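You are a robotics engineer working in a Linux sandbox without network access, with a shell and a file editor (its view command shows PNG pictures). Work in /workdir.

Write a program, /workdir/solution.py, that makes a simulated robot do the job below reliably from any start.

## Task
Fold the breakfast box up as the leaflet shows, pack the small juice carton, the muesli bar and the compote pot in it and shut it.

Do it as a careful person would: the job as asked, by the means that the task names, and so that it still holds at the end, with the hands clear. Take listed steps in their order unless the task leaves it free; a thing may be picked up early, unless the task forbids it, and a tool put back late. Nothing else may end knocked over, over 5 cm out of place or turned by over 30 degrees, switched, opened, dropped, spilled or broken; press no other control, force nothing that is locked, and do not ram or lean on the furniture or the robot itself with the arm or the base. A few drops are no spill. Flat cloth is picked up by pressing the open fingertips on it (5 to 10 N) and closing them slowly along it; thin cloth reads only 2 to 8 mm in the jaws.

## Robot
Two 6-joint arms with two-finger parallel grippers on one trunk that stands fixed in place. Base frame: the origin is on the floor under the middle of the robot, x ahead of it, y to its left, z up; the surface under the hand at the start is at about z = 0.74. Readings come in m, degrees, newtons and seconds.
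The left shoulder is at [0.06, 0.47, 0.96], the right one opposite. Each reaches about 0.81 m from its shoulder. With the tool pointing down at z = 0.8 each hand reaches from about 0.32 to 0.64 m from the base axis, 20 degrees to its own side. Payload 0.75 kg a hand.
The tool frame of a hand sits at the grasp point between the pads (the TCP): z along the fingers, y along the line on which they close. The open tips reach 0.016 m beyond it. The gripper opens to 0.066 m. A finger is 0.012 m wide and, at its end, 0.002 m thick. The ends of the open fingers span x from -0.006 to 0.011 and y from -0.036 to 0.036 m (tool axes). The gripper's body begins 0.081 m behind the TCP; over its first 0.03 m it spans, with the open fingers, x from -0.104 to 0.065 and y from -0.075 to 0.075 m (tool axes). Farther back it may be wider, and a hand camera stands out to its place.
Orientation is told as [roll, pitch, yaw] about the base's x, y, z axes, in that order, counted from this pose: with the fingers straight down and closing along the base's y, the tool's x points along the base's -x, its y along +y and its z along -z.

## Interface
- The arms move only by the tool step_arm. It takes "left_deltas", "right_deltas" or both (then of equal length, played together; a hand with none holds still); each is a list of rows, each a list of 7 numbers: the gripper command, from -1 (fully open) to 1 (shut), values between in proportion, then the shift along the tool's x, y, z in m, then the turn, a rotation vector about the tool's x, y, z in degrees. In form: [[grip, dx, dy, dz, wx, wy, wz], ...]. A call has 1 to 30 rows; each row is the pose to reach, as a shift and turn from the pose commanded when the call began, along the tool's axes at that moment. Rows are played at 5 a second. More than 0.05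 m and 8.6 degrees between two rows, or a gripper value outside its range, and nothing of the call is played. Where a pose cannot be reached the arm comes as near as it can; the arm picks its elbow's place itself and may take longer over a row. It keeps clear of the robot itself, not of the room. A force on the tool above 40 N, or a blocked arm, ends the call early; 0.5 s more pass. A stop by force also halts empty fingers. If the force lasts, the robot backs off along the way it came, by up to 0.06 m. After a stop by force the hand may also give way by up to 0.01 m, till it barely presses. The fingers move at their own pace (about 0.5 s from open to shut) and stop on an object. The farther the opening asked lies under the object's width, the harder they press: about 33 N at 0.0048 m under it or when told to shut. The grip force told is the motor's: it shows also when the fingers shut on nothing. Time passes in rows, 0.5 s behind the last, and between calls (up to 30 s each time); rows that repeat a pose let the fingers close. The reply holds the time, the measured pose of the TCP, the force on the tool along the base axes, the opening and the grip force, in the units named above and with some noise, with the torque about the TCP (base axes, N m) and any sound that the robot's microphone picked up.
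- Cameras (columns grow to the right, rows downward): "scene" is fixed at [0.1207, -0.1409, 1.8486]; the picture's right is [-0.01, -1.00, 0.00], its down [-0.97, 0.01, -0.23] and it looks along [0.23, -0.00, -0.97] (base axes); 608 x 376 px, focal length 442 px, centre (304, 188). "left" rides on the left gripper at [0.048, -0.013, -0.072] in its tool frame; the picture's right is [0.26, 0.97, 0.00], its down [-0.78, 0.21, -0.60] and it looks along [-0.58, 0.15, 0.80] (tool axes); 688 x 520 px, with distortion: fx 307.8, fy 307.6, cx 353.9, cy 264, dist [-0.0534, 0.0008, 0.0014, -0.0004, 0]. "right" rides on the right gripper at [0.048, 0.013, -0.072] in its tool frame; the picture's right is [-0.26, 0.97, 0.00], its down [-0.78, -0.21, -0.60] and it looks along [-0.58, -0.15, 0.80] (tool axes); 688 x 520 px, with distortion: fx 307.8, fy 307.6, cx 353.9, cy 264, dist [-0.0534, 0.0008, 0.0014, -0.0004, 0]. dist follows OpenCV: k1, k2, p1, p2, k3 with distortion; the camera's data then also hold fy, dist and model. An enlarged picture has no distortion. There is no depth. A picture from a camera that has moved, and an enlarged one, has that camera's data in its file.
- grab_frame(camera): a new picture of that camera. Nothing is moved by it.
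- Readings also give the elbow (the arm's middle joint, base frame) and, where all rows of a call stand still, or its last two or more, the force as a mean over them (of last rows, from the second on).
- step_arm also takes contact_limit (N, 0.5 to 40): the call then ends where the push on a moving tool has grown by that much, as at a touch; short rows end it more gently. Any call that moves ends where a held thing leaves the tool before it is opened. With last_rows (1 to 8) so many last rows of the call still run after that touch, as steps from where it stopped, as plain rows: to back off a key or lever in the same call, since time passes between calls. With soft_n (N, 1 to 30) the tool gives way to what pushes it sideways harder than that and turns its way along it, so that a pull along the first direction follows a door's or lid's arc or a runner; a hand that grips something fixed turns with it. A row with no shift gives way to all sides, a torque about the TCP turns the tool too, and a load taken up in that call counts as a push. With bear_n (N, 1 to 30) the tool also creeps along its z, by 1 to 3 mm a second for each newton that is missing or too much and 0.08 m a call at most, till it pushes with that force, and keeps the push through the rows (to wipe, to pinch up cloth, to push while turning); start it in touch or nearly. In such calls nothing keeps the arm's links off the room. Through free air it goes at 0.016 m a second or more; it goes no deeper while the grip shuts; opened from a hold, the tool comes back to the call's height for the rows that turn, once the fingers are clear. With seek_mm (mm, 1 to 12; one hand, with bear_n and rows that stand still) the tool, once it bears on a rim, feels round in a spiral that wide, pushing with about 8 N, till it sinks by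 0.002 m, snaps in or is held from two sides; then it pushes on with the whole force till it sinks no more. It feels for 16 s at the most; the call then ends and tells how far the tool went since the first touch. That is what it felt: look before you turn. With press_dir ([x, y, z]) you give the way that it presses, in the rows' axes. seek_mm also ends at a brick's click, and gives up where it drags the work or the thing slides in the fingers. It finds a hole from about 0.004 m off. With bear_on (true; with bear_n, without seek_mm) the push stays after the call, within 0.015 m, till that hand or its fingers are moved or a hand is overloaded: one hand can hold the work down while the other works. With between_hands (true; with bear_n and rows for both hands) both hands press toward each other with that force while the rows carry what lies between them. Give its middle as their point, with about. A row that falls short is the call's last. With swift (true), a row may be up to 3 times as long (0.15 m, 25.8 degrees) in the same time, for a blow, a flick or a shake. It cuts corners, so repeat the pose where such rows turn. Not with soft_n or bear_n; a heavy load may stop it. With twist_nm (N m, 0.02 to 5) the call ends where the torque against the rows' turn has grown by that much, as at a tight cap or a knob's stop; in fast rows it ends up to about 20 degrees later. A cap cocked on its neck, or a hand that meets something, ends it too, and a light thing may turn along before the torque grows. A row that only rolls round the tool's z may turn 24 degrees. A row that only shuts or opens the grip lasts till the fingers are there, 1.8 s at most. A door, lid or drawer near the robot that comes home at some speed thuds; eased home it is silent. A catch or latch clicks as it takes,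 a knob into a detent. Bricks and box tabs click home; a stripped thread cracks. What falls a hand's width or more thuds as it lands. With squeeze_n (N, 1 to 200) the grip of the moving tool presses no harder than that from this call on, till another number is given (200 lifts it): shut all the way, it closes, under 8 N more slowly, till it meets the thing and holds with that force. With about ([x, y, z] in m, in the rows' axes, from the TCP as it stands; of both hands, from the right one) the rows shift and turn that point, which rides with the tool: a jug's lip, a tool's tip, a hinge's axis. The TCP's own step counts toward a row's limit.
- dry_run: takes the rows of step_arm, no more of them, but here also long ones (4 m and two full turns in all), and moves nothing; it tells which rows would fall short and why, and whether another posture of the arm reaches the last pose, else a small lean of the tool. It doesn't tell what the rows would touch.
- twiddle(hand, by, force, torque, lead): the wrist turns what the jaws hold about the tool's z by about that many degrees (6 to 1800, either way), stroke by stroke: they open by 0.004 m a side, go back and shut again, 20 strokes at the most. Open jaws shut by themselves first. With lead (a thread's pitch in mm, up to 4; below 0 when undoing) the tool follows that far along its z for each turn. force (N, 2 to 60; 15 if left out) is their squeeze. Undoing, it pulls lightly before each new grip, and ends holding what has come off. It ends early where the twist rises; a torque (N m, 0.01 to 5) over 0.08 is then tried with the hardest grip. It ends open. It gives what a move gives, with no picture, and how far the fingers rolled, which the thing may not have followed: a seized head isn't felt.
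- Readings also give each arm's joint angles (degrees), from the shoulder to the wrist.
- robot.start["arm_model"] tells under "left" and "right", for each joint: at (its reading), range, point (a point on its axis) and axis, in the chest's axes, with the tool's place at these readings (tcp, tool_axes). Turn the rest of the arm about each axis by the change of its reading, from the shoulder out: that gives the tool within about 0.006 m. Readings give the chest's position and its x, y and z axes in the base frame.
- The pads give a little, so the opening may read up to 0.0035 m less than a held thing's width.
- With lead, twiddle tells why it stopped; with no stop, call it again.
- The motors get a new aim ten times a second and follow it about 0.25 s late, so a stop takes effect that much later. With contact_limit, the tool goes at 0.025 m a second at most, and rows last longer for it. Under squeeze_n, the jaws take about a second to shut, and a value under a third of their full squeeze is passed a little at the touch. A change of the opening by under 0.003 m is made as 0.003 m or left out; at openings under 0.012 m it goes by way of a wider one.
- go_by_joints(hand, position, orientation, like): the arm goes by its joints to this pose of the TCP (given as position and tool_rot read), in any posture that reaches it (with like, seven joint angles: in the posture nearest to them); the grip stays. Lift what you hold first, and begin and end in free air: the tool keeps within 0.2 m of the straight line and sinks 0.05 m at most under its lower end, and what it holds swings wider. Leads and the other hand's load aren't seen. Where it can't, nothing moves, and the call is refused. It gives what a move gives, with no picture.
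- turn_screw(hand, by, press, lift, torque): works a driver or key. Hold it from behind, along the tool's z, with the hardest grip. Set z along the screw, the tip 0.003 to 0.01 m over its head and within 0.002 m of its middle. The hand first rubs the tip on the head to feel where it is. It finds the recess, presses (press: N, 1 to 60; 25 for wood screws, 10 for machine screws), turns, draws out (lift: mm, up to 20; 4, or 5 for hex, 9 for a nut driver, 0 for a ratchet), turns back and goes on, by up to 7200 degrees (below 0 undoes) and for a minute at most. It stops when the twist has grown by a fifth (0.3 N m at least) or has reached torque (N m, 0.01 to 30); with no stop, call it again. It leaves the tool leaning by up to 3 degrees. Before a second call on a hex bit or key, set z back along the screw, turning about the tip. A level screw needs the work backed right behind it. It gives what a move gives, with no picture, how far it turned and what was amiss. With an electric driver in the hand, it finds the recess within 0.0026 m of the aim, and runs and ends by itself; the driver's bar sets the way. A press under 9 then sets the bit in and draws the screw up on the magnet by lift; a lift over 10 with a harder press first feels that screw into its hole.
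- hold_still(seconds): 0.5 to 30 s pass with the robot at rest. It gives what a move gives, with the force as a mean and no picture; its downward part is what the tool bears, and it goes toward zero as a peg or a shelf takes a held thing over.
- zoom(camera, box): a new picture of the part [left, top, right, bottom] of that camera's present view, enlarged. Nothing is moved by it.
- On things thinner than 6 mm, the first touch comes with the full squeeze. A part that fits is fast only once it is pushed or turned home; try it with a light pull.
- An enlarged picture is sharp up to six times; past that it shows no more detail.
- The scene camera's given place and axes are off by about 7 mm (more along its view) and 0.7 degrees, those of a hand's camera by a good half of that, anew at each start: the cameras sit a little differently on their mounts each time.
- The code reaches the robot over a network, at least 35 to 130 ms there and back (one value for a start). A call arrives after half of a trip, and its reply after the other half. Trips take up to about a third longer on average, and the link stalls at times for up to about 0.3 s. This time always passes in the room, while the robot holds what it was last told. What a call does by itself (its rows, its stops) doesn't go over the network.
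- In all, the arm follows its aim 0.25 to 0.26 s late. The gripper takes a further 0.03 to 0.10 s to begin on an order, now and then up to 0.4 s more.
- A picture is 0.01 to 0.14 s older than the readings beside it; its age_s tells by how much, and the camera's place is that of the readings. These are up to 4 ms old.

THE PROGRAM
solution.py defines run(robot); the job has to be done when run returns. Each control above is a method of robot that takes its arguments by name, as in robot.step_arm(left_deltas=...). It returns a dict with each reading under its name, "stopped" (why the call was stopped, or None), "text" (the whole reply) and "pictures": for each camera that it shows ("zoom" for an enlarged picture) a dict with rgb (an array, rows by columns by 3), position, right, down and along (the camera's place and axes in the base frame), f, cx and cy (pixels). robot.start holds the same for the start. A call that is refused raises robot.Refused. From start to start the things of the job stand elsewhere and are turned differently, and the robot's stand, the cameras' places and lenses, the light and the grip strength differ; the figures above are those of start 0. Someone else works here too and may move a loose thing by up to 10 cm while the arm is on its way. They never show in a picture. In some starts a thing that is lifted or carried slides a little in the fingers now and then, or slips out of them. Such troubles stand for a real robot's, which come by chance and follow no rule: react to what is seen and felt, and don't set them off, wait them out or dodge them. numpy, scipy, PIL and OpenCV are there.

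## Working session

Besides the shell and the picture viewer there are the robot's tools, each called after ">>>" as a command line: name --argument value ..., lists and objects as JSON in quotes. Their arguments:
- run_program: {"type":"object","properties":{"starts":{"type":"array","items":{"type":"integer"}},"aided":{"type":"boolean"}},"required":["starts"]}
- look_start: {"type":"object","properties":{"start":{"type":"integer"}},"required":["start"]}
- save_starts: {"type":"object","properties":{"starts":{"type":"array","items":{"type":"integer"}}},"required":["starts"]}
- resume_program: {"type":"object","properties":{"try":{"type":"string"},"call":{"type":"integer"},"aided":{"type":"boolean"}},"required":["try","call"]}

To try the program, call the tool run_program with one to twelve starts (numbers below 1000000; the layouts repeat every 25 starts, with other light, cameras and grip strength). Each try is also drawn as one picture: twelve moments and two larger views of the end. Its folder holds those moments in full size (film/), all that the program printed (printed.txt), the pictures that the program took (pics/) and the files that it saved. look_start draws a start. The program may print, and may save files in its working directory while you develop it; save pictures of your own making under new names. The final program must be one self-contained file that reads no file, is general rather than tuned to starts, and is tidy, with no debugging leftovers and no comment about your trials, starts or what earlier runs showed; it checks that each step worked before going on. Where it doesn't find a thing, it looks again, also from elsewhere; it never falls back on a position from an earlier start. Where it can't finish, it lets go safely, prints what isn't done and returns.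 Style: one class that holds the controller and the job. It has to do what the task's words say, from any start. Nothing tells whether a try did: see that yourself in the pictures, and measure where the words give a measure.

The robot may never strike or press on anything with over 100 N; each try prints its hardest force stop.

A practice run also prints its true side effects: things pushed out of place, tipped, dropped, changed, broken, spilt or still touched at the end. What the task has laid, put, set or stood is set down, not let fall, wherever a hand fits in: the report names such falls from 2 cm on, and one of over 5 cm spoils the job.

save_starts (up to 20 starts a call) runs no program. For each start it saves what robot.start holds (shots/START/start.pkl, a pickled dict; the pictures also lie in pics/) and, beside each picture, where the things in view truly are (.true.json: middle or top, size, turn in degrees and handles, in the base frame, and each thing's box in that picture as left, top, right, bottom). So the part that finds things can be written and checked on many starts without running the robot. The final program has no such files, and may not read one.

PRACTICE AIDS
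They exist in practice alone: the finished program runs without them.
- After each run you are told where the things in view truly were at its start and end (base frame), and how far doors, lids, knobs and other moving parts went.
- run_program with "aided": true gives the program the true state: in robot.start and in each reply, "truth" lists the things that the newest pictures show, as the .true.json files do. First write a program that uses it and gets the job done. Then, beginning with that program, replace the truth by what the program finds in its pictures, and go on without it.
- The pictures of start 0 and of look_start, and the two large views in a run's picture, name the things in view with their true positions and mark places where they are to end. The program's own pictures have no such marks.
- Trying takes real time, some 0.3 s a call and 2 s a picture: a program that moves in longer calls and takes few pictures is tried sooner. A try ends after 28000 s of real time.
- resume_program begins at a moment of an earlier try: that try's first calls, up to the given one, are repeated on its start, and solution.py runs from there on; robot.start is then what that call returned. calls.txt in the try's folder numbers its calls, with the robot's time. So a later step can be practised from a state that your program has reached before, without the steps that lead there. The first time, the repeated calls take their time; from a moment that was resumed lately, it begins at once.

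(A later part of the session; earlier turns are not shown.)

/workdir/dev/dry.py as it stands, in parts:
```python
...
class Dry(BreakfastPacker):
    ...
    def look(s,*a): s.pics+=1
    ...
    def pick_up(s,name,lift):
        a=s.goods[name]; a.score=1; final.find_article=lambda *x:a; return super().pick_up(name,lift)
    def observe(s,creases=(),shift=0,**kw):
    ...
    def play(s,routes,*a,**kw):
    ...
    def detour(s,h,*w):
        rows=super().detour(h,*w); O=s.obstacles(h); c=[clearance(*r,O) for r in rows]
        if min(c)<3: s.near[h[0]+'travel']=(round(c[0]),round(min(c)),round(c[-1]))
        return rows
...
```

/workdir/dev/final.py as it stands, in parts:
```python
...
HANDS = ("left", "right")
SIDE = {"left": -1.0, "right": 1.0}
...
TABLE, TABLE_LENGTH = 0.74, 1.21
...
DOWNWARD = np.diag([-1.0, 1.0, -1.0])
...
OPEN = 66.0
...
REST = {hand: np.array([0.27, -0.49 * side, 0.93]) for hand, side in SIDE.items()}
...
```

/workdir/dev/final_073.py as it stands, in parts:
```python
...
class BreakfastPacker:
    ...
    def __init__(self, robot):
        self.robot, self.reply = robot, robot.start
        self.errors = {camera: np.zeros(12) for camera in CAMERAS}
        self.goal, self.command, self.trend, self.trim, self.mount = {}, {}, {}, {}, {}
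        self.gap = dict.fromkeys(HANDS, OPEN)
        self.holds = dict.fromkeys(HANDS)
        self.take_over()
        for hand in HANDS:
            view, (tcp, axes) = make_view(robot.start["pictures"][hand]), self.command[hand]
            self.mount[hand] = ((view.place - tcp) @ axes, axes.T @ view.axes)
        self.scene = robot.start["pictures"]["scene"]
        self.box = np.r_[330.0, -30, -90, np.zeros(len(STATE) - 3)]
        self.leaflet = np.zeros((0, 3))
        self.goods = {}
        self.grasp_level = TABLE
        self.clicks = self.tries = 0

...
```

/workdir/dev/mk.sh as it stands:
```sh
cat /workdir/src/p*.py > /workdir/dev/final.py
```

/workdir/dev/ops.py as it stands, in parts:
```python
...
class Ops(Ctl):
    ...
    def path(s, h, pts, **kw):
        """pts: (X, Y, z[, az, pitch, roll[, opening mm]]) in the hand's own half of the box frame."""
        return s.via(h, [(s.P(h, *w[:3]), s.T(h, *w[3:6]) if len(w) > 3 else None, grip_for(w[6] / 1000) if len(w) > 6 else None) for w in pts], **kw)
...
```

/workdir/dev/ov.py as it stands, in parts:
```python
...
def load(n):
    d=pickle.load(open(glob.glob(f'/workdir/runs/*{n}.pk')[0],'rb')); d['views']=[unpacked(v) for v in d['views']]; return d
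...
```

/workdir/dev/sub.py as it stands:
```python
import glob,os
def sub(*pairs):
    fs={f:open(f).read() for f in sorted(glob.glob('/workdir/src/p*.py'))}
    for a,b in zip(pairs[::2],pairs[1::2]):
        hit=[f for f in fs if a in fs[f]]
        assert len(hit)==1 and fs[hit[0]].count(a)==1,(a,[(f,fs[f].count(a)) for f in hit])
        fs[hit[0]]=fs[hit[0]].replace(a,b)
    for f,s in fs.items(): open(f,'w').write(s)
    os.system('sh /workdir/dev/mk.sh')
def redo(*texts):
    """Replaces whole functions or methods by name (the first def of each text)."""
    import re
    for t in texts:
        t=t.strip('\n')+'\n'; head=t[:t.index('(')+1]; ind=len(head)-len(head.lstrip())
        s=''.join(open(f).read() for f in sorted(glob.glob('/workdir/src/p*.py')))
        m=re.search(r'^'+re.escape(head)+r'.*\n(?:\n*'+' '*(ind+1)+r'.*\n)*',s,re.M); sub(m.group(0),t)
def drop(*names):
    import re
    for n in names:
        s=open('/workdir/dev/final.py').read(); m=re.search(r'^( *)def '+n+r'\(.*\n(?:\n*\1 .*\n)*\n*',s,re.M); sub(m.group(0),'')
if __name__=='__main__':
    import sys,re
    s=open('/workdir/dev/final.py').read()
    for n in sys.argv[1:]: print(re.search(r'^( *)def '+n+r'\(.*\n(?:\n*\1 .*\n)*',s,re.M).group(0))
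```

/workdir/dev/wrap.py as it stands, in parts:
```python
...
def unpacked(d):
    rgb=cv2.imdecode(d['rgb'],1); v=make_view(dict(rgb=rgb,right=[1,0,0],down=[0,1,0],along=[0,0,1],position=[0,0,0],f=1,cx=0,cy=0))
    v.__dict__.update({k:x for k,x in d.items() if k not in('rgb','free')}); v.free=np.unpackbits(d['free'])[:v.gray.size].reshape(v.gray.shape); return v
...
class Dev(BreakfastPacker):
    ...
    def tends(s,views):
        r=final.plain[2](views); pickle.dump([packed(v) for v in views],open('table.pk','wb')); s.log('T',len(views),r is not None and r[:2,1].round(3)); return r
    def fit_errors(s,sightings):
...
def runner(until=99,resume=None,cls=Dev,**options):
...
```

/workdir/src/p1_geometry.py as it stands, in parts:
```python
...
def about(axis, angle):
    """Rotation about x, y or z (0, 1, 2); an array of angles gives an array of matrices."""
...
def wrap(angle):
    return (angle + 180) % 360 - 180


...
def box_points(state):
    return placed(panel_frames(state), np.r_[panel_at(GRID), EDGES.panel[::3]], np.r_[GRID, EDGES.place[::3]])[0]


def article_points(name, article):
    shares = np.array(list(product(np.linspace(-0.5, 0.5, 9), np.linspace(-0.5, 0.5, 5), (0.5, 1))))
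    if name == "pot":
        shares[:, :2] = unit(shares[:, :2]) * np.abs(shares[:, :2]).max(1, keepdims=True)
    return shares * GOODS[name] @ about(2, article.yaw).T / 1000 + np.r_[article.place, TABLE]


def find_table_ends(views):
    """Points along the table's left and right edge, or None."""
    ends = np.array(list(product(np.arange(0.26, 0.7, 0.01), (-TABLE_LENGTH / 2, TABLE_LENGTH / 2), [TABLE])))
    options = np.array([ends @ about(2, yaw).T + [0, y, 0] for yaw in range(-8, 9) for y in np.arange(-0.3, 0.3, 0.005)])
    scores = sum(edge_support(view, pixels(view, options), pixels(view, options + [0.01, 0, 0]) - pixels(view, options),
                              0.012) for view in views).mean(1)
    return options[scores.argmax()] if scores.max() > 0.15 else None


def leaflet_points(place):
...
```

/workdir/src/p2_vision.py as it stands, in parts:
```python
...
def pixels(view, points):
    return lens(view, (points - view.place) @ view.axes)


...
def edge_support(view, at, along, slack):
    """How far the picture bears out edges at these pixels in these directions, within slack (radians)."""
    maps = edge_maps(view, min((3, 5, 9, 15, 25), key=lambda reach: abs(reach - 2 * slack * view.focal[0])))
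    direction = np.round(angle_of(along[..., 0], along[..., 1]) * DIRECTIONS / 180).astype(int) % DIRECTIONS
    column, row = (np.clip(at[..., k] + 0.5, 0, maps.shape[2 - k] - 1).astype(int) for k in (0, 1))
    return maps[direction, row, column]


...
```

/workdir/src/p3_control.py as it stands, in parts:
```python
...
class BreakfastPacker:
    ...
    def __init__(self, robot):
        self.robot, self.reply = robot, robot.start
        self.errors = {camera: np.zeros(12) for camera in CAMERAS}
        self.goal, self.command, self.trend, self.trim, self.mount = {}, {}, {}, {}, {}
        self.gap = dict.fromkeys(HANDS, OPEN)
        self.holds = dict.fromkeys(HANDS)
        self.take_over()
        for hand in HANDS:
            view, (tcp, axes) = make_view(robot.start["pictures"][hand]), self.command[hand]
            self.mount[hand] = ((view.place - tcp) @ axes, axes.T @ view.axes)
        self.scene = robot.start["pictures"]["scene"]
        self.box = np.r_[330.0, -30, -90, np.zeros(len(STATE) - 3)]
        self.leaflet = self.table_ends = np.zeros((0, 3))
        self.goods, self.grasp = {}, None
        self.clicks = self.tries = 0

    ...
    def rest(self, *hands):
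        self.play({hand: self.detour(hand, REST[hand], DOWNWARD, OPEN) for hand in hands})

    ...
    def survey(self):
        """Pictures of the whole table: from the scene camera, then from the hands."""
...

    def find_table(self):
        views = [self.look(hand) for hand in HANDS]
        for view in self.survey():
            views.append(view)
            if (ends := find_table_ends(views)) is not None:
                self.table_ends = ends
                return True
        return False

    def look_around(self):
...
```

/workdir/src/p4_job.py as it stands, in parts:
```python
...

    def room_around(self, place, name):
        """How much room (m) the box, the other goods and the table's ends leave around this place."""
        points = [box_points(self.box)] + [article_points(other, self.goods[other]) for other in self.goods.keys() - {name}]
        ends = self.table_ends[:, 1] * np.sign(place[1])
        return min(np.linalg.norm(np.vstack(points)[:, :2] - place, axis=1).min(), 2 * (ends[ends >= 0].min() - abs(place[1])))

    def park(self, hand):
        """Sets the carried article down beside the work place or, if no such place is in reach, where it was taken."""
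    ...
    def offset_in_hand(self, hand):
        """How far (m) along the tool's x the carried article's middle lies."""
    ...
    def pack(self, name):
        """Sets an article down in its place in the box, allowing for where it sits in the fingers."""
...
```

View /workdir/dev/a.png

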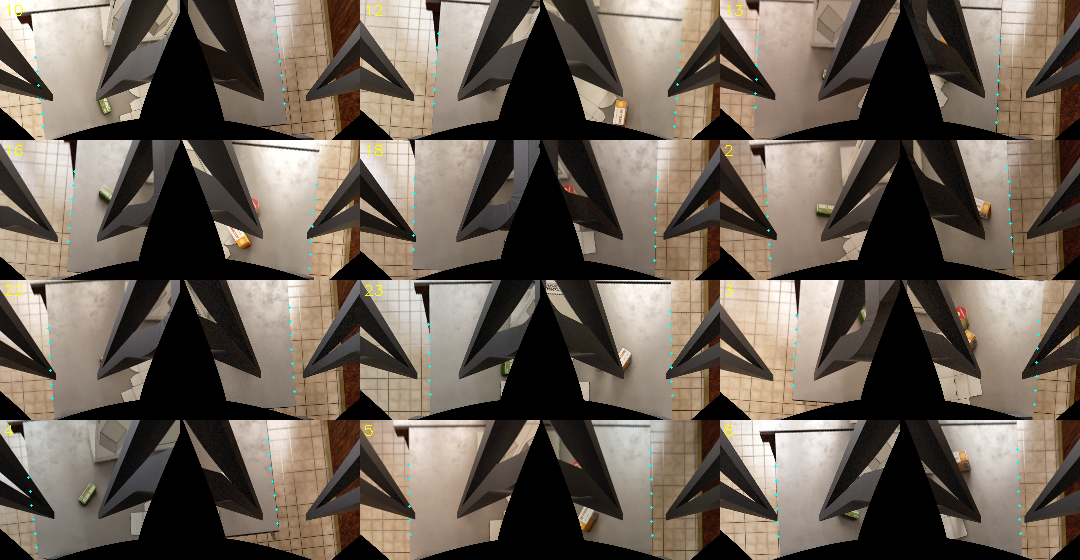

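```bash
cd /workdir/dev && python - <<'E'
from sub import *
redo('''def find_table_ends(views):
    """For each hand, points along the table's end on its side, or None."""
    ends = np.array(list(product(np.arange(0.26, 0.7, 0.01), (TABLE_LENGTH / 2, -TABLE_LENGTH / 2), [TABLE])))
    options = np.array([ends @ about(2, yaw).T + [0, y, 0] for yaw in range(-10, 11) for y in np.arange(-0.25, 0.25, 0.005)])
    support = sum(edge_support(view, pixels(view, options), pixels(view, options + [0.01, 0, 0]) - pixels(view, options),
                               0.012) for view in views)
    scores = np.sqrt(np.maximum(support.reshape(len(options), -1, 2).mean(1), 0.01).prod(1))
    return {hand: options[scores.argmax(), k::2] for k, hand in enumerate(HANDS)} if scores.max() > 0.25 else None
''','''    def room_around(self, place, name):
        """How much room (m) the box, the other goods and the table's end leave around this place."""
        points = [box_points(self.box)] + [article_points(other, self.goods[other]) for other in self.goods.keys() - {name}]
        end = np.interp(place[0], *self.table_ends["left" if place[1] > 0 else "right"].T[:2])
        return min(np.linalg.norm(np.vstack(points)[:, :2] - place, axis=1).min(), 2 * (abs(end) - abs(place[1])))
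''','''    def find_table(self):
        views = [self.look(hand) for hand in HANDS]
        for view in self.survey():
            views.append(view)
            self.table_ends = find_table_ends(views)
            if self.table_ends:
                return True
        return False
''')
sub('''        self.leaflet = self.table_ends = np.zeros((0, 3))
        self.goods, self.grasp = {}, None
''','''        self.leaflet = np.zeros((0, 3))
        self.goods = {}
        self.table_ends = self.grasp = None
''')
E
python - <<'E'
import pickle,glob,time
from wrap import *
for d in sorted(glob.glob(f'../runs/077*/table.pk')):
    views=[unpacked(v) for v in pickle.load(open(d,'rb'))]; t=time.time()
    ends = np.array(list(product(np.arange(0.26, 0.7, 0.01), (TABLE_LENGTH / 2, -TABLE_LENGTH / 2), [TABLE])))
    options = np.array([ends @ about(2, yaw).T + [0, y, 0] for yaw in range(-10, 11) for y in np.arange(-0.25, 0.25, 0.005)])
    support = sum(edge_support(view, pixels(view, options), pixels(view, options + [0.01, 0, 0]) - pixels(view, options),0.012) for view in views)
    scores = np.sqrt(np.maximum(support.reshape(len(options), -1, 2).mean(1), 0.01).prod(1))
    k=scores.argmax(); mid=options[:,:,1].mean(1)
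    print(d[12:-9],f'{mid[k]-0.605:.3f} {scores[k]:.2f} {scores[np.abs(mid-mid[k])>0.04].max():.2f} {time.time()-t:.1f}',find_table_ends(views)['right'][0].round(2))
E
cat > ../solution.py <<'E'
import sys; sys.path.insert(0,'/workdir/dev')
import wrap
run = wrap.runner(max_tries=4)
E
sed -i "s/r is not None and r\[:2,1\].round(3)/r and r['right'][[0,-1],1].round(3)/" wrap.py; cat dry.py | head -60
```

```text
start10 -0.502 0.69 0.26 0.4 [ 0.33 -0.52  0.74]
start12 -0.688 0.87 0.32 0.3 [ 0.22 -0.67  0.74]
start13 -0.490 0.44 0.41 0.3 [ 0.23 -0.48  0.74]
start16 -0.666 0.62 0.30 0.3 [ 0.21 -0.65  0.74]
start18 -0.578 0.74 0.26 0.4 [ 0.25 -0.57  0.74]
start2 -0.550 0.47 0.31 0.3 [ 0.29 -0.56  0.74]
start22 -0.560 0.58 0.32 0.3 [ 0.29 -0.57  0.74]
start23 -0.657 0.44 0.20 0.3 [ 0.27 -0.66  0.74]
start3 -0.688 0.53 0.37 0.3 [ 0.22 -0.67  0.74]
start4 -0.467 0.52 0.34 0.3 [ 0.33 -0.49  0.74]
start5 -0.555 0.52 0.27 0.3 [ 0.26 -0.55  0.74]
start8 -0.595 0.70 0.22 0.3 [ 0.29 -0.61  0.74]
"""Dry run of the job on a perfect fake robot: reach, guards, clearances."""
import sys,pickle,time,traceback; sys.path.insert(0,'/workdir/dev')
from lay import LAY
import final
from final import *
N={'bar':'muesli bar','juice':'small juice carton','pot':'compote pot'}
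class Dry(BreakfastPacker):
    rows=0; pics=0
    def call(s,name,**kw):
        if name=='step_arm': s.rows+=len(kw.get('left_deltas',kw.get('right_deltas')))+3
        s.clicks+=kw.get('squeeze_n')==14 and 2
        return dict(s.reply,stopped=None,text='')
    def joints(s,h): return s.goal[h] if h in s.goal else super().joints(h)
    def width(s,h): return s.gap[h]
    def check_pinch(s,h): pass
    def carries(s,h): return True
    def look(s,*a): s.pics+=1
    def sight(s,c): s.pics+=1; return []
    def fit_errors(s,x): pass
    def find_blank(s): b=s.lay['breakfast box']; s.box[:3]=b['centre'][0]*1000,b['centre'][1]*1000,b['yaw']
    def calibrate(s): super().calibrate(); return True
    def look_around(s):
        s.goods={n:SimpleNamespace(place=np.array(s.lay[N[n]]['centre'][:2]),yaw=s.lay[N[n]]['yaw'],score=1) for n in GOODS}; s.leaflet=leaflet_points(np.array([LEAF*1000,140,-90])); return True
    def pick_up(s,name,lift):
        a=s.goods[name]; a.score=1; final.find_article=lambda *x:a; return super().pick_up(name,lift)
    def observe(s,creases=(),shift=0,**kw):
        s.pics+=3
        for n,l in dict(creases).items():
            v=s.angle(n)
            if l==(-2,40): v=15
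            if l==(130,156): v=148
            if l==(-35,45): v=-8
            if n=='back' and l==(45,110) and s.angle('left outer')<5: v=66
            if n=='back' and l==(55,110): v=87
            if n=='tuck' and l==(0,110): v=63
            if 'wing' in n: v=103 if l==(0,130) else 93
            if n=='lid': v={(10,90):35,(35,80):54,(20,95):89}.get(l,v)
            if n=='tuck' and l==(30,110): v=90
            s.box[STATE.index(n)]=v
    def play(s,routes,*a,**kw):
        for h,rows in routes.items():
            O=s.obstacles(h); nb=len(box_points(s.box)); nh=len(hand_points(s.gap[OTHER[h]])); nl=len(s.leaflet)
            for tip,axes,gap in rows[::-2]:
                P=hand_pieces(gap); q=(O-tip)@axes; d=np.maximum(P.min(1)[:,None]-q,q-P.max(1)[:,None]).max(2)*1000
                for k,v in (('box',d[10:,:nb]),('hand',d[:,nb:nb+nh]),('good',d[:,nb+nh:len(O)-nl]),('leaf',d[:,len(O)-nl:])):
                    if v.size and v.min()<6: s.near[h[0]+k]=min(s.near.get(h[0]+k,99),round(v.min()))
            b=min(s.solve(h,*r)[4] for r in rows)
            if b<13: fr=[f for f in traceback.extract_stack() if f.filename.endswith('final.py') and f.name not in('move','travel','shift','move_fork','press')][-1]; s.near[f'{h[0]}J5 {fr.name}:{fr.lineno}']=round(b)
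        super().play(routes,*a,**kw)
    def detour(s,h,*w):
        rows=super().detour(h,*w); O=s.obstacles(h); c=[clearance(*r,O) for r in rows]
        if min(c)<3: s.near[h[0]+'travel']=(round(c[0]),round(min(c)),round(c[-1]))
        return rows
    def attempt(s,step,*a):
        s.near={}; s.tries=0; r=s.rows; ok=step(*a)
        if VERB or s.near or not ok: print(' ',step.__name__,*a,ok,f'{(s.rows-r)/5:.0f}s',s.near)
        return ok
if __name__=='__main__':
    starts=eval(sys.argv[1]); upto=int(sys.argv[2]); LEAF=float(sys.argv[3]); VERB=len(starts)==1
    for k in starts:
```

```bash
cd /workdir/dev && python - <<'E'
from sub import *
redo('''    def find_table(self):
        views = []
        for outward in (0.11 - 0.03 * self.tries, 0):
            self.rest(*HANDS, outward=outward)
            views += map(self.look, HANDS)
        self.table_ends = find_table_ends(views + [self.look("scene")])
        return bool(self.table_ends)
''','''    def rest(self, *hands, outward=0.0):
        self.play({hand: self.detour(hand, REST[hand] - [0, outward * SIDE[hand], 0], DOWNWARD, OPEN) for hand in hands})
''')
sub('np.arange(-0.25, 0.25, 0.005)','np.arange(-0.2, 0.2, 0.005)','scores.max() > 0.25','scores.max() > 0.3')
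s=open('dry.py').read()
s=s.replace("def pick_up(s,name,lift):","def offset_in_hand(s,h): return 0\n    def find_table(s): s.table_ends={h:np.array([[0.2,-SIDE[h]*y,0],[0.7,-SIDE[h]*y,0]]) for h,y in zip(HANDS,(0.62+s.box[1]/1500,0.53-s.box[1]/1200))}; return True\n    def pick_up(s,name):").replace("super().pick_up(name,lift)","super().pick_up(name)")
s=s.replace("    def observe(s,","    def park(s,h): n=s.holds[h]; super().park(h); s.near[n+str(len(s.near))]=(*s.goods[n].place.round(2).tolist(),round(s.goods[n].yaw%180),round(np.degrees(np.arccos(-s.grasp[1][2,2]))))\n    def pack(s,n): super().pack(n); return True\n    def observe(s,")
s=s.replace("l==(0,110): v=63","l==(0,100): v=63").replace("v=103 if l==(0,130)","v=103 if l==(0,112)").replace("{(10,90):35,(35,80):54,(20,95):89}","{(10,70):35,(20,95):89}")
open('dry.py','w').write(s)
E
tail -n 8 dry.py; (python dry.py 'range(0,13)' 5 0.6 > /tmp/d1 2>&1 & python dry.py 'range(13,25)' 5 0.6 > /tmp/d2 2>&1 & python dry.py '[4]' 99 0.6 > /tmp/d3 2>&1 ; wait); grep -v calibrate /tmp/d1 /tmp/d2 -h | cut -c1-200; tail -n 9 /tmp/d3 | cut -c1-200
```

```text
    for k in starts:
        r=SimpleNamespace(start=pickle.load(open(f'/workdir/shots/{k}/start.pkl','rb')),Refused=KeyError); s=Dry(r); s.lay=LAY[k]; t=time.time()
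        try:
            for st in list(s.steps())[:upto]: s.attempt(*st[1:])
        except RuntimeError as e:
            print(' ',st[0],e)
            if VERB: raise
        print(k,f'sim {s.rows/5:.0f}s pics {s.pics} cpu {time.time()-t:.0f}',end='\n' if VERB else '; ')
  clear_goods True 36s {'bar0': (0.33, 0.42, 0, 0), 'pot1': (0.57, -0.46, 0, 10)}
0 sim 113s pics 29 cpu 3;   clear_goods True 55s {'bar0': (0.33, 0.46, 0, 0), 'pot1': (0.33, -0.46, 0, 0), 'juice2': (0.46, -0.46, 0, 0)}
1 sim 128s pics 31 cpu 3;   clear_goods False 58s {'juice0': (0.33, -0.42, 180, 0), 'bar1': (0.33, 0.46, 0, 0), 'pot2': (0.46, -0.42, 0, 0)}
2 sim 134s pics 31 cpu 3;   clear_goods True 59s {'juice0': (0.46, -0.46, 0, 0), 'pot1': (0.33, -0.52, 0, 0), 'lleaf': -5, 'bar3': (0.33, 0.46, 112, 52)}
3 sim 143s pics 31 cpu 5;   clear_goods True 39s {'juice0': (0.33, -0.46, 0, 0), 'pot1': (0.46, -0.46, 37, 20)}
4 sim 114s pics 29 cpu 2;   clear_goods True 56s {'bar0': (0.33, 0.46, 0, 0), 'juice1': (0.33, -0.46, 0, 0), 'pot2': (0.46, -0.46, 0, 0)}
5 sim 127s pics 31 cpu 2;   clear_goods True 55s {'juice0': (0.33, -0.46, 0, 0), 'lleaf': 4, 'bar2': (0.33, 0.46, 0, 0), 'pot3': (0.46, -0.46, 148, 40)}
6 sim 133s pics 31 cpu 2;   clear_goods True 58s {'pot0': (0.33, -0.46, 0, 10), 'juice1': (0.46, -0.46, 0, 0), 'bar2': (0.33, 0.46, 0, 0)}
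7 sim 132s pics 31 cpu 2;   clear_goods True 60s {'pot0': (0.33, -0.46, 0, 0), 'juice1': (0.46, -0.46, 0, 0), 'bar2': (0.33, 0.46, 0, 0)}
8 sim 135s pics 31 cpu 2;   clear_goods True 54s {'juice0': (0.33, -0.52, 180, 0), 'pot1': (0.46, -0.52, 0, 0), 'bar2': (0.33, 0.42, 0, 0)}
  align_blank True 24s {'rgood': -2}
9 sim 134s pics 31 cpu 2;   clear_goods False 56s {'bar0': (0.33, 0.46, 0, 0), 'pot1': (0.33, -0.42, 0, 0), 'juice2': (0.46, -0.42, 125, 30)}
  align_blank True 21s {'rJ5 pin:1286': 12, 'rJ5 pin:1287': 13}
10 sim 131s pics 31 cpu 2;   clear_goods True 37s {'juice0': (0.33, -0.46, 0, 0), 'pot1': (0.46, -0.46, 0, 0)}
11 sim 112s pics 29 cpu 2;   clear_goods True 51s {'juice0': (0.33, -0.46, 0, 0), 'pot1': (0.46, -0.46, 0, 0), 'bar2': (0.33, 0.46, 0, 0)}
12 sim 128s pics 31 cpu 2; 
  clear_goods True 60s {'bar0': (0.33, 0.46, 0, 0), 'juice1': (0.33, -0.46, 0, 0), 'pot2': (0.46, -0.46, 0, 0)}
13 sim 133s pics 31 cpu 4;   clear_goods True 63s {'bar0': (0.33, 0.46, 0, 0), 'juice1': (0.33, -0.42, 180, 0), 'pot2': (0.46, -0.42, 72, 30)}
14 sim 143s pics 31 cpu 4;   clear_goods True 57s {'pot0': (0.33, -0.46, 0, 0), 'juice1': (0.46, -0.46, 0, 0), 'bar2': (0.33, 0.46, 0, 0)}
  align_blank True 22s {'lJ5 pin:1286': 13}
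15 sim 134s pics 31 cpu 4;   clear_goods True 57s {'pot0': (0.33, -0.46, 0, 0), 'lleaf': 4, 'bar2': (0.33, 0.46, 180, 0), 'juice3': (0.46, -0.46, 0, 0)}
16 sim 132s pics 31 cpu 3;   clear_goods True 54s {'juice0': (0.33, -0.52, 0, 0), 'bar1': (0.33, 0.42, 0, 0), 'pot2': (0.46, -0.52, 64, 30)}
  align_blank False 20s {}
17 sim 131s pics 31 cpu 2;   clear_goods True 61s {'bar0': (0.33, 0.46, 0, 0), 'juice1': (0.33, -0.46, 0, 0), 'pot2': (0.46, -0.46, 0, 0)}
18 sim 133s pics 31 cpu 2;   clear_goods True 40s {'juice0': (0.33, -0.42, 0, 0), 'pot1': (0.46, -0.42, 180, 0)}
19 sim 113s pics 29 cpu 2;   clear_goods True 59s {'juice0': (0.33, -0.46, 0, 0), 'bar1': (0.33, 0.46, 0, 0), 'pot2': (0.46, -0.46, 0, 0)}
20 sim 134s pics 31 cpu 2;   clear_goods True 55s {'juice0': (0.46, -0.46, 0, 0), 'pot1': (0.33, -0.52, 0, 0), 'lleaf': 0, 'bar3': (0.33, 0.46, 0, 19)}
21 sim 133s pics 31 cpu 3;   clear_goods True 56s {'bar0': (0.33, 0.46, 0, 0), 'juice1': (0.33, -0.42, 0, 0), 'pot2': (0.46, -0.42, 0, 0)}
22 sim 132s pics 31 cpu 2;   clear_goods True 52s {'juice0': (0.33, -0.46, 0, 0), 'pot1': (0.46, -0.46, 0, 0), 'bar2': (0.33, 0.46, 180, 0)}
23 sim 104s pics 28 cpu 2;   clear_goods True 55s {'juice0': (0.33, -0.46, 0, 0), 'pot1': (0.46, -0.46, 0, 0), 'bar2': (0.33, 0.46, 0, 0)}
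24 sim 128s pics 31 cpu 2; 
  fold_side right True 41s {'rbox': 2}
  bend_flaps True 77s {'lbox': 3, 'rbox': 6}
  place_box True 0s {}
  pack bar True 34s {}
  pack juice True 31s {}
  pack pot True 31s {}
  square_wings True 34s {}
  shut True 51s {'lbox': 1}
4 sim 685s pics 122 cpu 15
```

>>> run_program --starts '[28,39,42,44,45,46,47,49,54,56,59,60]' --aided true

```text
start 28: the program ran to its end; ended at 141 s after 102 calls; force stops 0; side effects: none; picture: runs/078_start28/film.png
truly, at the start (base frame, m): breakfast box middle [0.294, -0.183, 0.741], turned -82.0 degrees; small juice carton middle [0.502, -0.345, 0.758], turned 143.0 degrees; breakfast box inside top [0.298, -0.183, 0.742], turned -82.0 degrees; muesli bar middle [0.627, 0.169, 0.749], turned 22.0 degrees; compote pot middle [0.626, -0.331, 0.757], turned -154.0 degrees; breakfast box left back ear middle [0.361, -0.043, 0.741], turned to -0.0 degrees (shut 90.0, open 0.0); breakfast box left inner wall middle [0.266, 0.012, 0.741], turned to 0.0 degrees (shut 90.0, open 0.0); breakfast box left wall top middle [0.27, -0.019, 0.741], turned to 0.0 degrees (shut 90.0, open 0.0); breakfast box left outer wall middle [0.275, -0.05, 0.741], turned to 0.0 degrees (shut 90.0, open 0.0); breakfast box right wall top middle [0.319, -0.348, 0.741], turned to -0.0 degrees (shut 90.0, open 0.0); breakfast box left lid wing middle [0.451, -0.04, 0.741], turned to -0.0 degrees (shut 90.0, open 0.0); breakfast box right inner wall middle [0.323, -0.378, 0.741], turned to -0.0 degrees (shut 90.0, open 0.0); breakfast box right outer wall middle [0.314, -0.317, 0.741], turned to 0.0 degrees (shut 90.0, open 0.0); breakfast box right front ear middle [0.228, -0.324, 0.741], turned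 to -0.0 degrees (shut 90.0, open 0.0); breakfast box right back ear middle [0.398, -0.299, 0.741], turned to 0.0 degrees (shut 90.0, open 0.0); breakfast box left front ear middle [0.191, -0.068, 0.741], turned to 0.0 degrees (shut 90.0, open 0.0)
truly, at the end (base frame, m): breakfast box middle [0.294, -0.183, 0.741], turned -82.0 degrees; small juice carton middle [0.451, -0.466, 0.756], turned 179.0 degrees; breakfast box inside top [0.298, -0.182, 0.742], turned -82.0 degrees; muesli bar middle [0.627, 0.169, 0.749], turned 22.0 degrees; compote pot middle [0.673, -0.4, 0.757], turned -155.0 degrees; breakfast box right lid wing middle [0.485, -0.276, 0.741], turned to -0.0 degrees (shut 90.0, open 0.0); breakfast box tuck flap middle [0.548, -0.146, 0.741], turned to -0.0 degrees (shut 90.0, open 0.0); breakfast box right back ear middle [0.397, -0.298, 0.741], turned to 0.0 degrees (shut 90.0, open 0.0); breakfast box lid middle [0.466, -0.158, 0.741], turned to -0.0 degrees (shut 90.0, open 0.0); breakfast box back wall middle [0.38, -0.17, 0.741], turned to 0.0 degrees (shut 90.0, open 0.0); breakfast box right inner wall middle [0.322, -0.378, 0.741], turned to -0.0 degrees (shut 90.0, open 0.0); breakfast box right wall top middle [0.317, -0.347, 0.741], turned to -0.0 degrees (shut 90.0, open 0.0); breakfast box right outer wall middle [0.313, -0.316, 0.741], turned to -0.0 degrees (shut 90.0, open 0.0); breakfast box left lid wing middle [0.451, -0.039, 0.741], turned to 0.0 degrees (shut 90.0, open 0.0); leaflet middle [0.793, 0.006, 0.873], turned -96.0 degrees; breakfast box left back ear middle [0.36, -0.042, 0.741], turned to 0.0 degrees (shut 90.0, open 0.0)
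truly, parts that move: breakfast box left back ear turns from 90 (shut) to 0 (open) degrees: -0 at the start, -0 to -0 on the way, 0 at the end; breakfast box left inner wall turns from 90 (shut) to 0 (open) degrees: 0 at the start, 0 to 0 on the way, 0 at the end; breakfast box left wall top turns from 90 (shut) to 0 (open) degrees: 0 at the start, 0 to 0 on the way, 0 at the end; breakfast box left outer wall turns from 90 (shut) to 0 (open) degrees: 0 at the start, 0 to 0 on the way, 0 at the end; breakfast box right wall top turns from 90 (shut) to 0 (open) degrees: -0 at the start, -0 to -0 on the way, -0 at the end; breakfast box left lid wing turns from 90 (shut) to 0 (open) degrees: -0 at the start, -0 to -0 on the way, 0 at the end; breakfast box right inner wall turns from 90 (shut) to 0 (open) degrees: -0 at the start, -0 to -0 on the way, -0 at the end; breakfast box right outer wall turns from 90 (shut) to 0 (open) degrees: 0 at the start, 0 to 0 on the way, -0 at the end
Not done: move the goods aside, lay the flat box straight, f

start 39: the program ran to its end; ended at 901 s after 551 calls; force stops 0; side effects: none; picture: runs/078_start39/film.png
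truly, at the start (base frame, m): breakfast box middle [0.292, 0.058, 0.741], turned -88.0 degrees; small juice carton middle [0.486, -0.257, 0.756], turned 114.0 degrees; breakfast box inside top [0.296, 0.058, 0.742], turned -88.0 degrees; muesli bar middle [0.459, 0.269, 0.749], turned 77.0 degrees; compote pot middle [0.666, -0.156, 0.757], turned 39.0 degrees; breakfast box right inner wall middle [0.299, -0.139, 0.741], turned to 0.0 degrees (shut 90.0, open 0.0); breakfast box right wall top middle [0.298, -0.108, 0.741], turned to 0.0 degrees (shut 90.0, open 0.0); breakfast box right back ear middle [0.383, -0.069, 0.741], turned to 0.0 degrees (shut 90.0, open 0.0); breakfast box right outer wall middle [0.297, -0.077, 0.741], turned to 0.0 degrees (shut 90.0, open 0.0); breakfast box right lid wing middle [0.472, -0.056, 0.741], turned to 0.0 degrees (shut 90.0, open 0.0); breakfast box right front ear middle [0.211, -0.074, 0.741], turned to -0.0 degrees (shut 90.0, open 0.0); breakfast box left back ear middle [0.374, 0.19, 0.741], turned to 0.0 degrees (shut 90.0, open 0.0); breakfast box left outer wall middle [0.288, 0.193, 0.741], turned to 0.0 degrees (shut 90.0, open 0.0); breakfast box left wall top middle [0.287, 0.224, 0.741], turned to 0.0 degrees (shut 90.0, open 0.0); breakfast box left inner wall middle [0.286, 0.255, 0.741], turned to 0.0 degrees (shut 90.0, open 0.0); breakfast box left lid wing middle [0.464, 0.183, 0.741], turned to 0.0 degrees (shut 90.0, open 0.0)
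truly, at the end (base frame, m): breakfast box right wall top middle [0.353, -0.132, 0.799], turned to 95.2 degrees (shut 90.0, open 0.0); breakfast box right outer wall middle [0.353, -0.134, 0.77], turned to 89.6 degrees (shut 90.0, open 0.0); breakfast box right inner wall middle [0.353, -0.129, 0.77], turned to 84.4 degrees (shut 90.0, open 0.0); breakfast box left wall top middle [0.349, 0.076, 0.799], turned to 89.0 degrees (shut 90.0, open 0.0)
truly, parts that move: breakfast box right inner wall turns from 90 (shut) to 0 (open) degrees: 0 at the start, 0 to 106.6 on the way, 84.4 at the end; breakfast box right wall top turns from 90 (shut) to 0 (open) degrees: 0 at the start, 0 to 102.8 on the way, 95.2 at the end; breakfast box right back ear turns from 90 (shut) to 0 (open) degrees: 0 at the start, -29 to 165.3 on the way, 89.5 at the end; breakfast box right outer wall turns from 90 (shut) to 0 (open) degrees: 0 at the start, 0 to 90.4 on the way, 89.6 at the end; breakfast box right lid wing turns from 90 (shut) to 0 (open) degrees: 0 at the start, 0 to 172 on the way, 91.9 at the end; breakfast box right front ear turns from 90 (shut) to 0 (open) degrees: -0 at the start, -30.1 to 160.8 on the way, 89.5 at the end; breakfast box left back ear turns from 90 (shut) to 0 (open) degrees: 0 at the start, -19.4 to 159.4 on the way, 89.5 at the end; breakfast box left outer wall turns from 90 (shut) to 0 (open) degrees: 0 at the start, 0 to 90.8 on the way, 89.6 at the end
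The box is folded, packed and shut.

start 42: the program ran to its end; ended at 993 s after 604 calls; force stops 0; side effects: none; picture: runs/078_start42/film.png
truly, at the start (base frame, m): breakfast box middle [0.397, -0.203, 0.741], turned -127.0 degrees; small juice carton middle [0.364, -0.395, 0.758], turned 166.0 degrees; breakfast box inside top [0.4, -0.206, 0.742], turned -127.0 degrees; muesli bar middle [0.434, 0.274, 0.749], turned -38.0 degrees; compote pot middle [0.698, -0.245, 0.757], turned -100.0 degrees; breakfast box right back ear middle [0.386, -0.358, 0.741], turned to -0.0 degrees (shut 90.0, open 0.0); breakfast box right lid wing middle [0.464, -0.405, 0.741], turned to 0.0 degrees (shut 90.0, open 0.0); breakfast box right outer wall middle [0.314, -0.311, 0.741], turned to -0.0 degrees (shut 90.0, open 0.0); breakfast box right wall top middle [0.295, -0.335, 0.741], turned to 0.0 degrees (shut 90.0, open 0.0); breakfast box right inner wall middle [0.277, -0.36, 0.741], turned to 0.0 degrees (shut 90.0, open 0.0); breakfast box left front ear middle [0.407, -0.049, 0.741], turned to -0.0 degrees (shut 90.0, open 0.0); breakfast box back wall middle [0.466, -0.257, 0.741], turned to -0.0 degrees (shut 90.0, open 0.0); breakfast box lid middle [0.535, -0.309, 0.741], turned to 0.0 degrees (shut 90.0, open 0.0); breakfast box right front ear middle [0.25, -0.254, 0.741], turned to -0.0 degrees (shut 90.0, open 0.0); breakfast box front wall middle [0.327, -0.15, 0.741], turned to -0.0 degrees (shut 90.0, open 0.0); breakfast box left outer wall middle [0.479, -0.096, 0.741], turned to -0.0 degrees (shut 90.0, open 0.0)
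truly, at the end (base frame, m): breakfast box right wall top middle [0.352, -0.121, 0.799], turned to 92.1 degrees (shut 90.0, open 0.0); breakfast box right outer wall middle [0.352, -0.123, 0.77], turned to 89.6 degrees (shut 90.0, open 0.0); breakfast box right inner wall middle [0.352, -0.118, 0.77], turned to 88.1 degrees (shut 90.0, open 0.0); breakfast box left wall top middle [0.353, 0.087, 0.799], turned to 88.4 degrees (shut 90.0, open 0.0); breakfast box left outer wall middle [0.353, 0.089, 0.77], turned to 89.6 degrees (shut 90.0, open 0.0)
truly, parts that move: breakfast box right back ear turns from 90 (shut) to 0 (open) degrees: -0 at the start, -29.6 to 165.2 on the way, 89.5 at the end; breakfast box right lid wing turns from 90 (shut) to 0 (open) degrees: 0 at the start, 0 to 172 on the way, 90.9 at the end; breakfast box right outer wall turns from 90 (shut) to 0 (open) degrees: -0 at the start, -0.1 to 90.4 on the way, 89.6 at the end; breakfast box right wall top turns from 90 (shut) to 0 (open) degrees: 0 at the start, 0 to 102.8 on the way, 92.1 at the end; breakfast box right inner wall turns from 90 (shut) to 0 (open) degrees: 0 at the start, 0 to 106.6 on the way, 88.1 at the end; breakfast box left front ear turns from 90 (shut) to 0 (open) degrees: -0 at the start, -18.8 to 159.1 on the way, 89.5 at the end; breakfast box back wall turns from 90 (shut) to 0 (open) degrees: -0 at the start, -0 to 148.5 on the way, 91 at the end; breakfast box lid turns from 90 (shut) to 0 (open) degrees: 0 at the start, -64 to 91.2 on the way, 91.1 at the end
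The box is folded, packed and shut.

start 44: the program ran to its end; ended at 912 s after 553 calls; force stops 0; side effects: none; picture: runs/078_start44/film.png
truly, at the start (base frame, m): breakfast box middle [0.299, 0.045, 0.741], turned -53.0 degrees; small juice carton middle [0.403, -0.259, 0.756], turned 134.0 degrees; breakfast box inside top [0.302, 0.047, 0.742], turned -53.0 degrees; muesli bar middle [0.454, 0.517, 0.749], turned 108.0 degrees; compote pot middle [0.549, -0.133, 0.757], turned -51.0 degrees; breakfast box left lid wing middle [0.366, 0.246, 0.741], turned to 0.0 degrees (shut 90.0, open 0.0); breakfast box right front ear middle [0.309, -0.11, 0.741], turned to -0.0 degrees (shut 90.0, open 0.0); breakfast box left back ear middle [0.289, 0.2, 0.741], turned to 0.0 degrees (shut 90.0, open 0.0); breakfast box lid middle [0.437, 0.15, 0.741], turned to -0.0 degrees (shut 90.0, open 0.0); breakfast box back wall middle [0.369, 0.098, 0.741], turned to -0.0 degrees (shut 90.0, open 0.0); breakfast box front wall middle [0.23, -0.008, 0.741], turned to 0.0 degrees (shut 90.0, open 0.0); breakfast box right outer wall middle [0.381, -0.063, 0.741], turned to 0.0 degrees (shut 90.0, open 0.0); breakfast box right wall top middle [0.4, -0.087, 0.741], turned to 0.0 degrees (shut 90.0, open 0.0); breakfast box tuck flap middle [0.503, 0.201, 0.741], turned to -0.0 degrees (shut 90.0, open 0.0); breakfast box right inner wall middle [0.418, -0.112, 0.741], turned to 0.0 degrees (shut 90.0, open 0.0); breakfast box left outer wall middle [0.217, 0.152, 0.741], turned to 0.0 degrees (shut 90.0, open 0.0)
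truly, at the end (base frame, m): breakfast box right wall top middle [0.359, -0.122, 0.799], turned to 93.2 degrees (shut 90.0, open 0.0); breakfast box right inner wall middle [0.359, -0.119, 0.77], turned to 87.1 degrees (shut 90.0, open 0.0); breakfast box left wall top middle [0.359, 0.086, 0.799], turned to 89.1 degrees (shut 90.0, open 0.0); breakfast box left outer wall middle [0.359, 0.088, 0.77], turned to 89.6 degrees (shut 90.0, open 0.0)
truly, parts that move: breakfast box left lid wing turns from 90 (shut) to 0 (open) degrees: 0 at the start, 0 to 172 on the way, 90.5 at the end; breakfast box right front ear turns from 90 (shut) to 0 (open) degrees: -0 at the start, -31.2 to 164.6 on the way, 89.5 at the end; breakfast box left back ear turns from 90 (shut) to 0 (open) degrees: 0 at the start, -18.6 to 162.2 on the way, 89.5 at the end; breakfast box lid turns from 90 (shut) to 0 (open) degrees: -0 at the start, -63.9 to 90.8 on the way, 90.8 at the end; breakfast box back wall turns from 90 (shut) to 0 (open) degrees: -0 at the start, -0 to 148.7 on the way, 91.3 at the end; breakfast box front wall turns from 90 (shut) to 0 (open) degrees: 0 at the start, 0 to 149 on the way, 89.1 at the end; breakfast box right outer wall turns from 90 (shut) to 0 (open) degrees: 0 at the start, 0 to 90.6 on the way, 89.6 at the end; breakfast box right wall top turns from 90 (shut) to 0 (open) degrees: 0 at the start, 0 to 103.4 on the way, 93.2 at the end
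The box is folded, packed and shut.

start 45: the program ran to its end; ended at 123 s after 88 calls; force stops 0; side effects: none; picture: runs/078_start45/film.png
truly, at the start (base frame, m): breakfast box middle [0.35, -0.121, 0.741], turned -57.0 degrees; small juice carton middle [0.498, -0.35, 0.758], turned 98.0 degrees; breakfast box inside top [0.353, -0.119, 0.742], turned -57.0 degrees; muesli bar middle [0.542, 0.347, 0.749], turned -70.0 degrees; compote pot middle [0.601, -0.342, 0.757], turned -93.0 degrees; breakfast box left back ear middle [0.35, 0.034, 0.741], turned to 0.0 degrees (shut 90.0, open 0.0); breakfast box left lid wing middle [0.431, 0.075, 0.741], turned to 0.0 degrees (shut 90.0, open 0.0); breakfast box left wall top middle [0.258, 0.017, 0.741], turned to 0.0 degrees (shut 90.0, open 0.0); breakfast box left inner wall middle [0.241, 0.043, 0.741], turned to 0.0 degrees (shut 90.0, open 0.0); breakfast box left outer wall middle [0.275, -0.009, 0.741], turned to -0.0 degrees (shut 90.0, open 0.0); breakfast box back wall middle [0.423, -0.073, 0.741], turned to -0.0 degrees (shut 90.0, open 0.0); breakfast box lid middle [0.495, -0.026, 0.741], turned to -0.0 degrees (shut 90.0, open 0.0); breakfast box right inner wall middle [0.458, -0.286, 0.741], turned to -0.0 degrees (shut 90.0, open 0.0); breakfast box left front ear middle [0.207, -0.061, 0.741], turned to -0.0 degrees (shut 90.0, open 0.0); breakfast box right wall top middle [0.441, -0.26, 0.741], turned to -0.0 degrees (shut 90.0, open 0.0); breakfast box right outer wall middle [0.424, -0.234, 0.741], turned to -0.0 degrees (shut 90.0, open 0.0)
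truly, at the end (base frame, m): breakfast box middle [0.349, -0.121, 0.741], turned -57.0 degrees; small juice carton middle [0.332, -0.463, 0.756], turned 180.0 degrees; breakfast box inside top [0.353, -0.119, 0.742], turned -57.0 degrees; muesli bar middle [0.542, 0.347, 0.749], turned -70.0 degrees; compote pot middle [0.601, -0.342, 0.757], turned -93.0 degrees; breakfast box right front ear middle [0.348, -0.277, 0.741], turned to 0.0 degrees (shut 90.0, open 0.0); breakfast box right inner wall middle [0.457, -0.286, 0.741], turned to -0.0 degrees (shut 90.0, open 0.0); breakfast box right wall top middle [0.441, -0.26, 0.741], turned to -0.0 degrees (shut 90.0, open 0.0); breakfast box right outer wall middle [0.423, -0.234, 0.741], turned to 0.0 degrees (shut 90.0, open 0.0); breakfast box front wall middle [0.276, -0.169, 0.741], turned to 0.0 degrees (shut 90.0, open 0.0); breakfast box right back ear middle [0.492, -0.182, 0.741], turned to 0.0 degrees (shut 90.0, open 0.0); breakfast box back wall middle [0.422, -0.073, 0.741], turned to -0.0 degrees (shut 90.0, open 0.0); breakfast box right lid wing middle [0.562, -0.124, 0.741], turned to 0.0 degrees (shut 90.0, open 0.0); breakfast box left front ear middle [0.206, -0.06, 0.741], turned to 0.0 degrees (shut 90.0, open 0.0)
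truly, parts that move: breakfast box left back ear turns from 90 (shut) to 0 (open) degrees: 0 at the start, 0 to 0 on the way, 0 at the end; breakfast box left lid wing turns from 90 (shut) to 0 (open) degrees: 0 at the start, 0 to 0 on the way, 0 at the end; breakfast box left wall top turns from 90 (shut) to 0 (open) degrees: 0 at the start, 0 to 0 on the way, 0 at the end; breakfast box left inner wall turns from 90 (shut) to 0 (open) degrees: 0 at the start, 0 to 0 on the way, 0 at the end; breakfast box left outer wall turns from 90 (shut) to 0 (open) degrees: -0 at the start, -0 to -0 on the way, 0 at the end; breakfast box back wall turns from 90 (shut) to 0 (open) degrees: -0 at the start, -0 to -0 on the way, -0 at the end; breakfast box lid turns from 90 (shut) to 0 (open) degrees: -0 at the start, -0 to -0 on the way, 0 at the end; breakfast box right inner wall turns from 90 (shut) to 0 (open) degrees: -0 at the start, -0 to -0 on the way, -0 at the end
Not done: move the goods aside, lay the flat box straight, f

start 46: the program ran to its end; ended at 922 s after 561 calls; force stops 0; side effects: none; picture: runs/078_start46/film.png
truly, at the start (base frame, m): breakfast box middle [0.32, -0.174, 0.741], turned -100.0 degrees; small juice carton middle [0.42, -0.413, 0.756], turned 152.0 degrees; breakfast box inside top [0.324, -0.175, 0.742], turned -100.0 degrees; muesli bar middle [0.582, 0.266, 0.749], turned 102.0 degrees; compote pot middle [0.477, -0.289, 0.759], turned 70.0 degrees; breakfast box left inner wall middle [0.356, 0.02, 0.741], turned to -0.0 degrees (shut 90.0, open 0.0); breakfast box left wall top middle [0.35, -0.011, 0.741], turned to -0.0 degrees (shut 90.0, open 0.0); breakfast box left outer wall middle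 [0.345, -0.041, 0.741], turned to -0.0 degrees (shut 90.0, open 0.0); breakfast box right back ear middle [0.381, -0.317, 0.741], turned to 0.0 degrees (shut 90.0, open 0.0); breakfast box right inner wall middle [0.285, -0.368, 0.741], turned to -0.0 degrees (shut 90.0, open 0.0); breakfast box right wall top middle [0.29, -0.338, 0.741], turned to -0.0 degrees (shut 90.0, open 0.0); breakfast box left front ear middle [0.259, -0.032, 0.741], turned to -0.0 degrees (shut 90.0, open 0.0); breakfast box right outer wall middle [0.296, -0.307, 0.741], turned to 0.0 degrees (shut 90.0, open 0.0); breakfast box left back ear middle [0.428, -0.063, 0.741], turned to 0.0 degrees (shut 90.0, open 0.0); breakfast box right lid wing middle [0.472, -0.323, 0.741], turned to 0.0 degrees (shut 90.0, open 0.0); breakfast box back wall middle [0.406, -0.19, 0.741], turned to -0.0 degrees (shut 90.0, open 0.0)
truly, at the end (base frame, m): breakfast box right wall top middle [0.355, -0.127, 0.799], turned to 95.4 degrees (shut 90.0, open 0.0); breakfast box right outer wall middle [0.355, -0.129, 0.77], turned to 89.6 degrees (shut 90.0, open 0.0); breakfast box right inner wall middle [0.355, -0.124, 0.77], turned to 84.5 degrees (shut 90.0, open 0.0); breakfast box right lid wing middle [0.354, -0.12, 0.775], turned to 91.2 degrees (shut 90.0, open 0.0); breakfast box left wall top middle [0.352, 0.081, 0.799], turned to 88.2 degrees (shut 90.0, open 0.0)
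truly, parts that move: breakfast box left inner wall turns from 90 (shut) to 0 (open) degrees: -0 at the start, -0 to 108.5 on the way, 91.5 at the end; breakfast box left wall top turns from 90 (shut) to 0 (open) degrees: -0 at the start, -0 to 102.4 on the way, 88.2 at the end; breakfast box left outer wall turns from 90 (shut) to 0 (open) degrees: -0 at the start, -0 to 90.9 on the way, 89.6 at the end; breakfast box right back ear turns from 90 (shut) to 0 (open) degrees: 0 at the start, -28 to 165.4 on the way, 89.5 at the end; breakfast box right inner wall turns from 90 (shut) to 0 (open) degrees: -0 at the start, -0 to 107.9 on the way, 84.5 at the end; breakfast box right wall top turns from 90 (shut) to 0 (open) degrees: -0 at the start, -0 to 103.5 on the way, 95.4 at the end; breakfast box left front ear turns from 90 (shut) to 0 (open) degrees: -0 at the start, -18 to 160.2 on the way, 89.5 at the end; breakfast box right outer wall turns from 90 (shut) to 0 (open) degrees: 0 at the start, 0 to 90.7 on the way, 89.6 at the end
The box is folded, packed and shut.

start 47: the program ran to its end; ended at 884 s after 557 calls; force stops 0; side effects: none; picture: runs/078_start47/film.png
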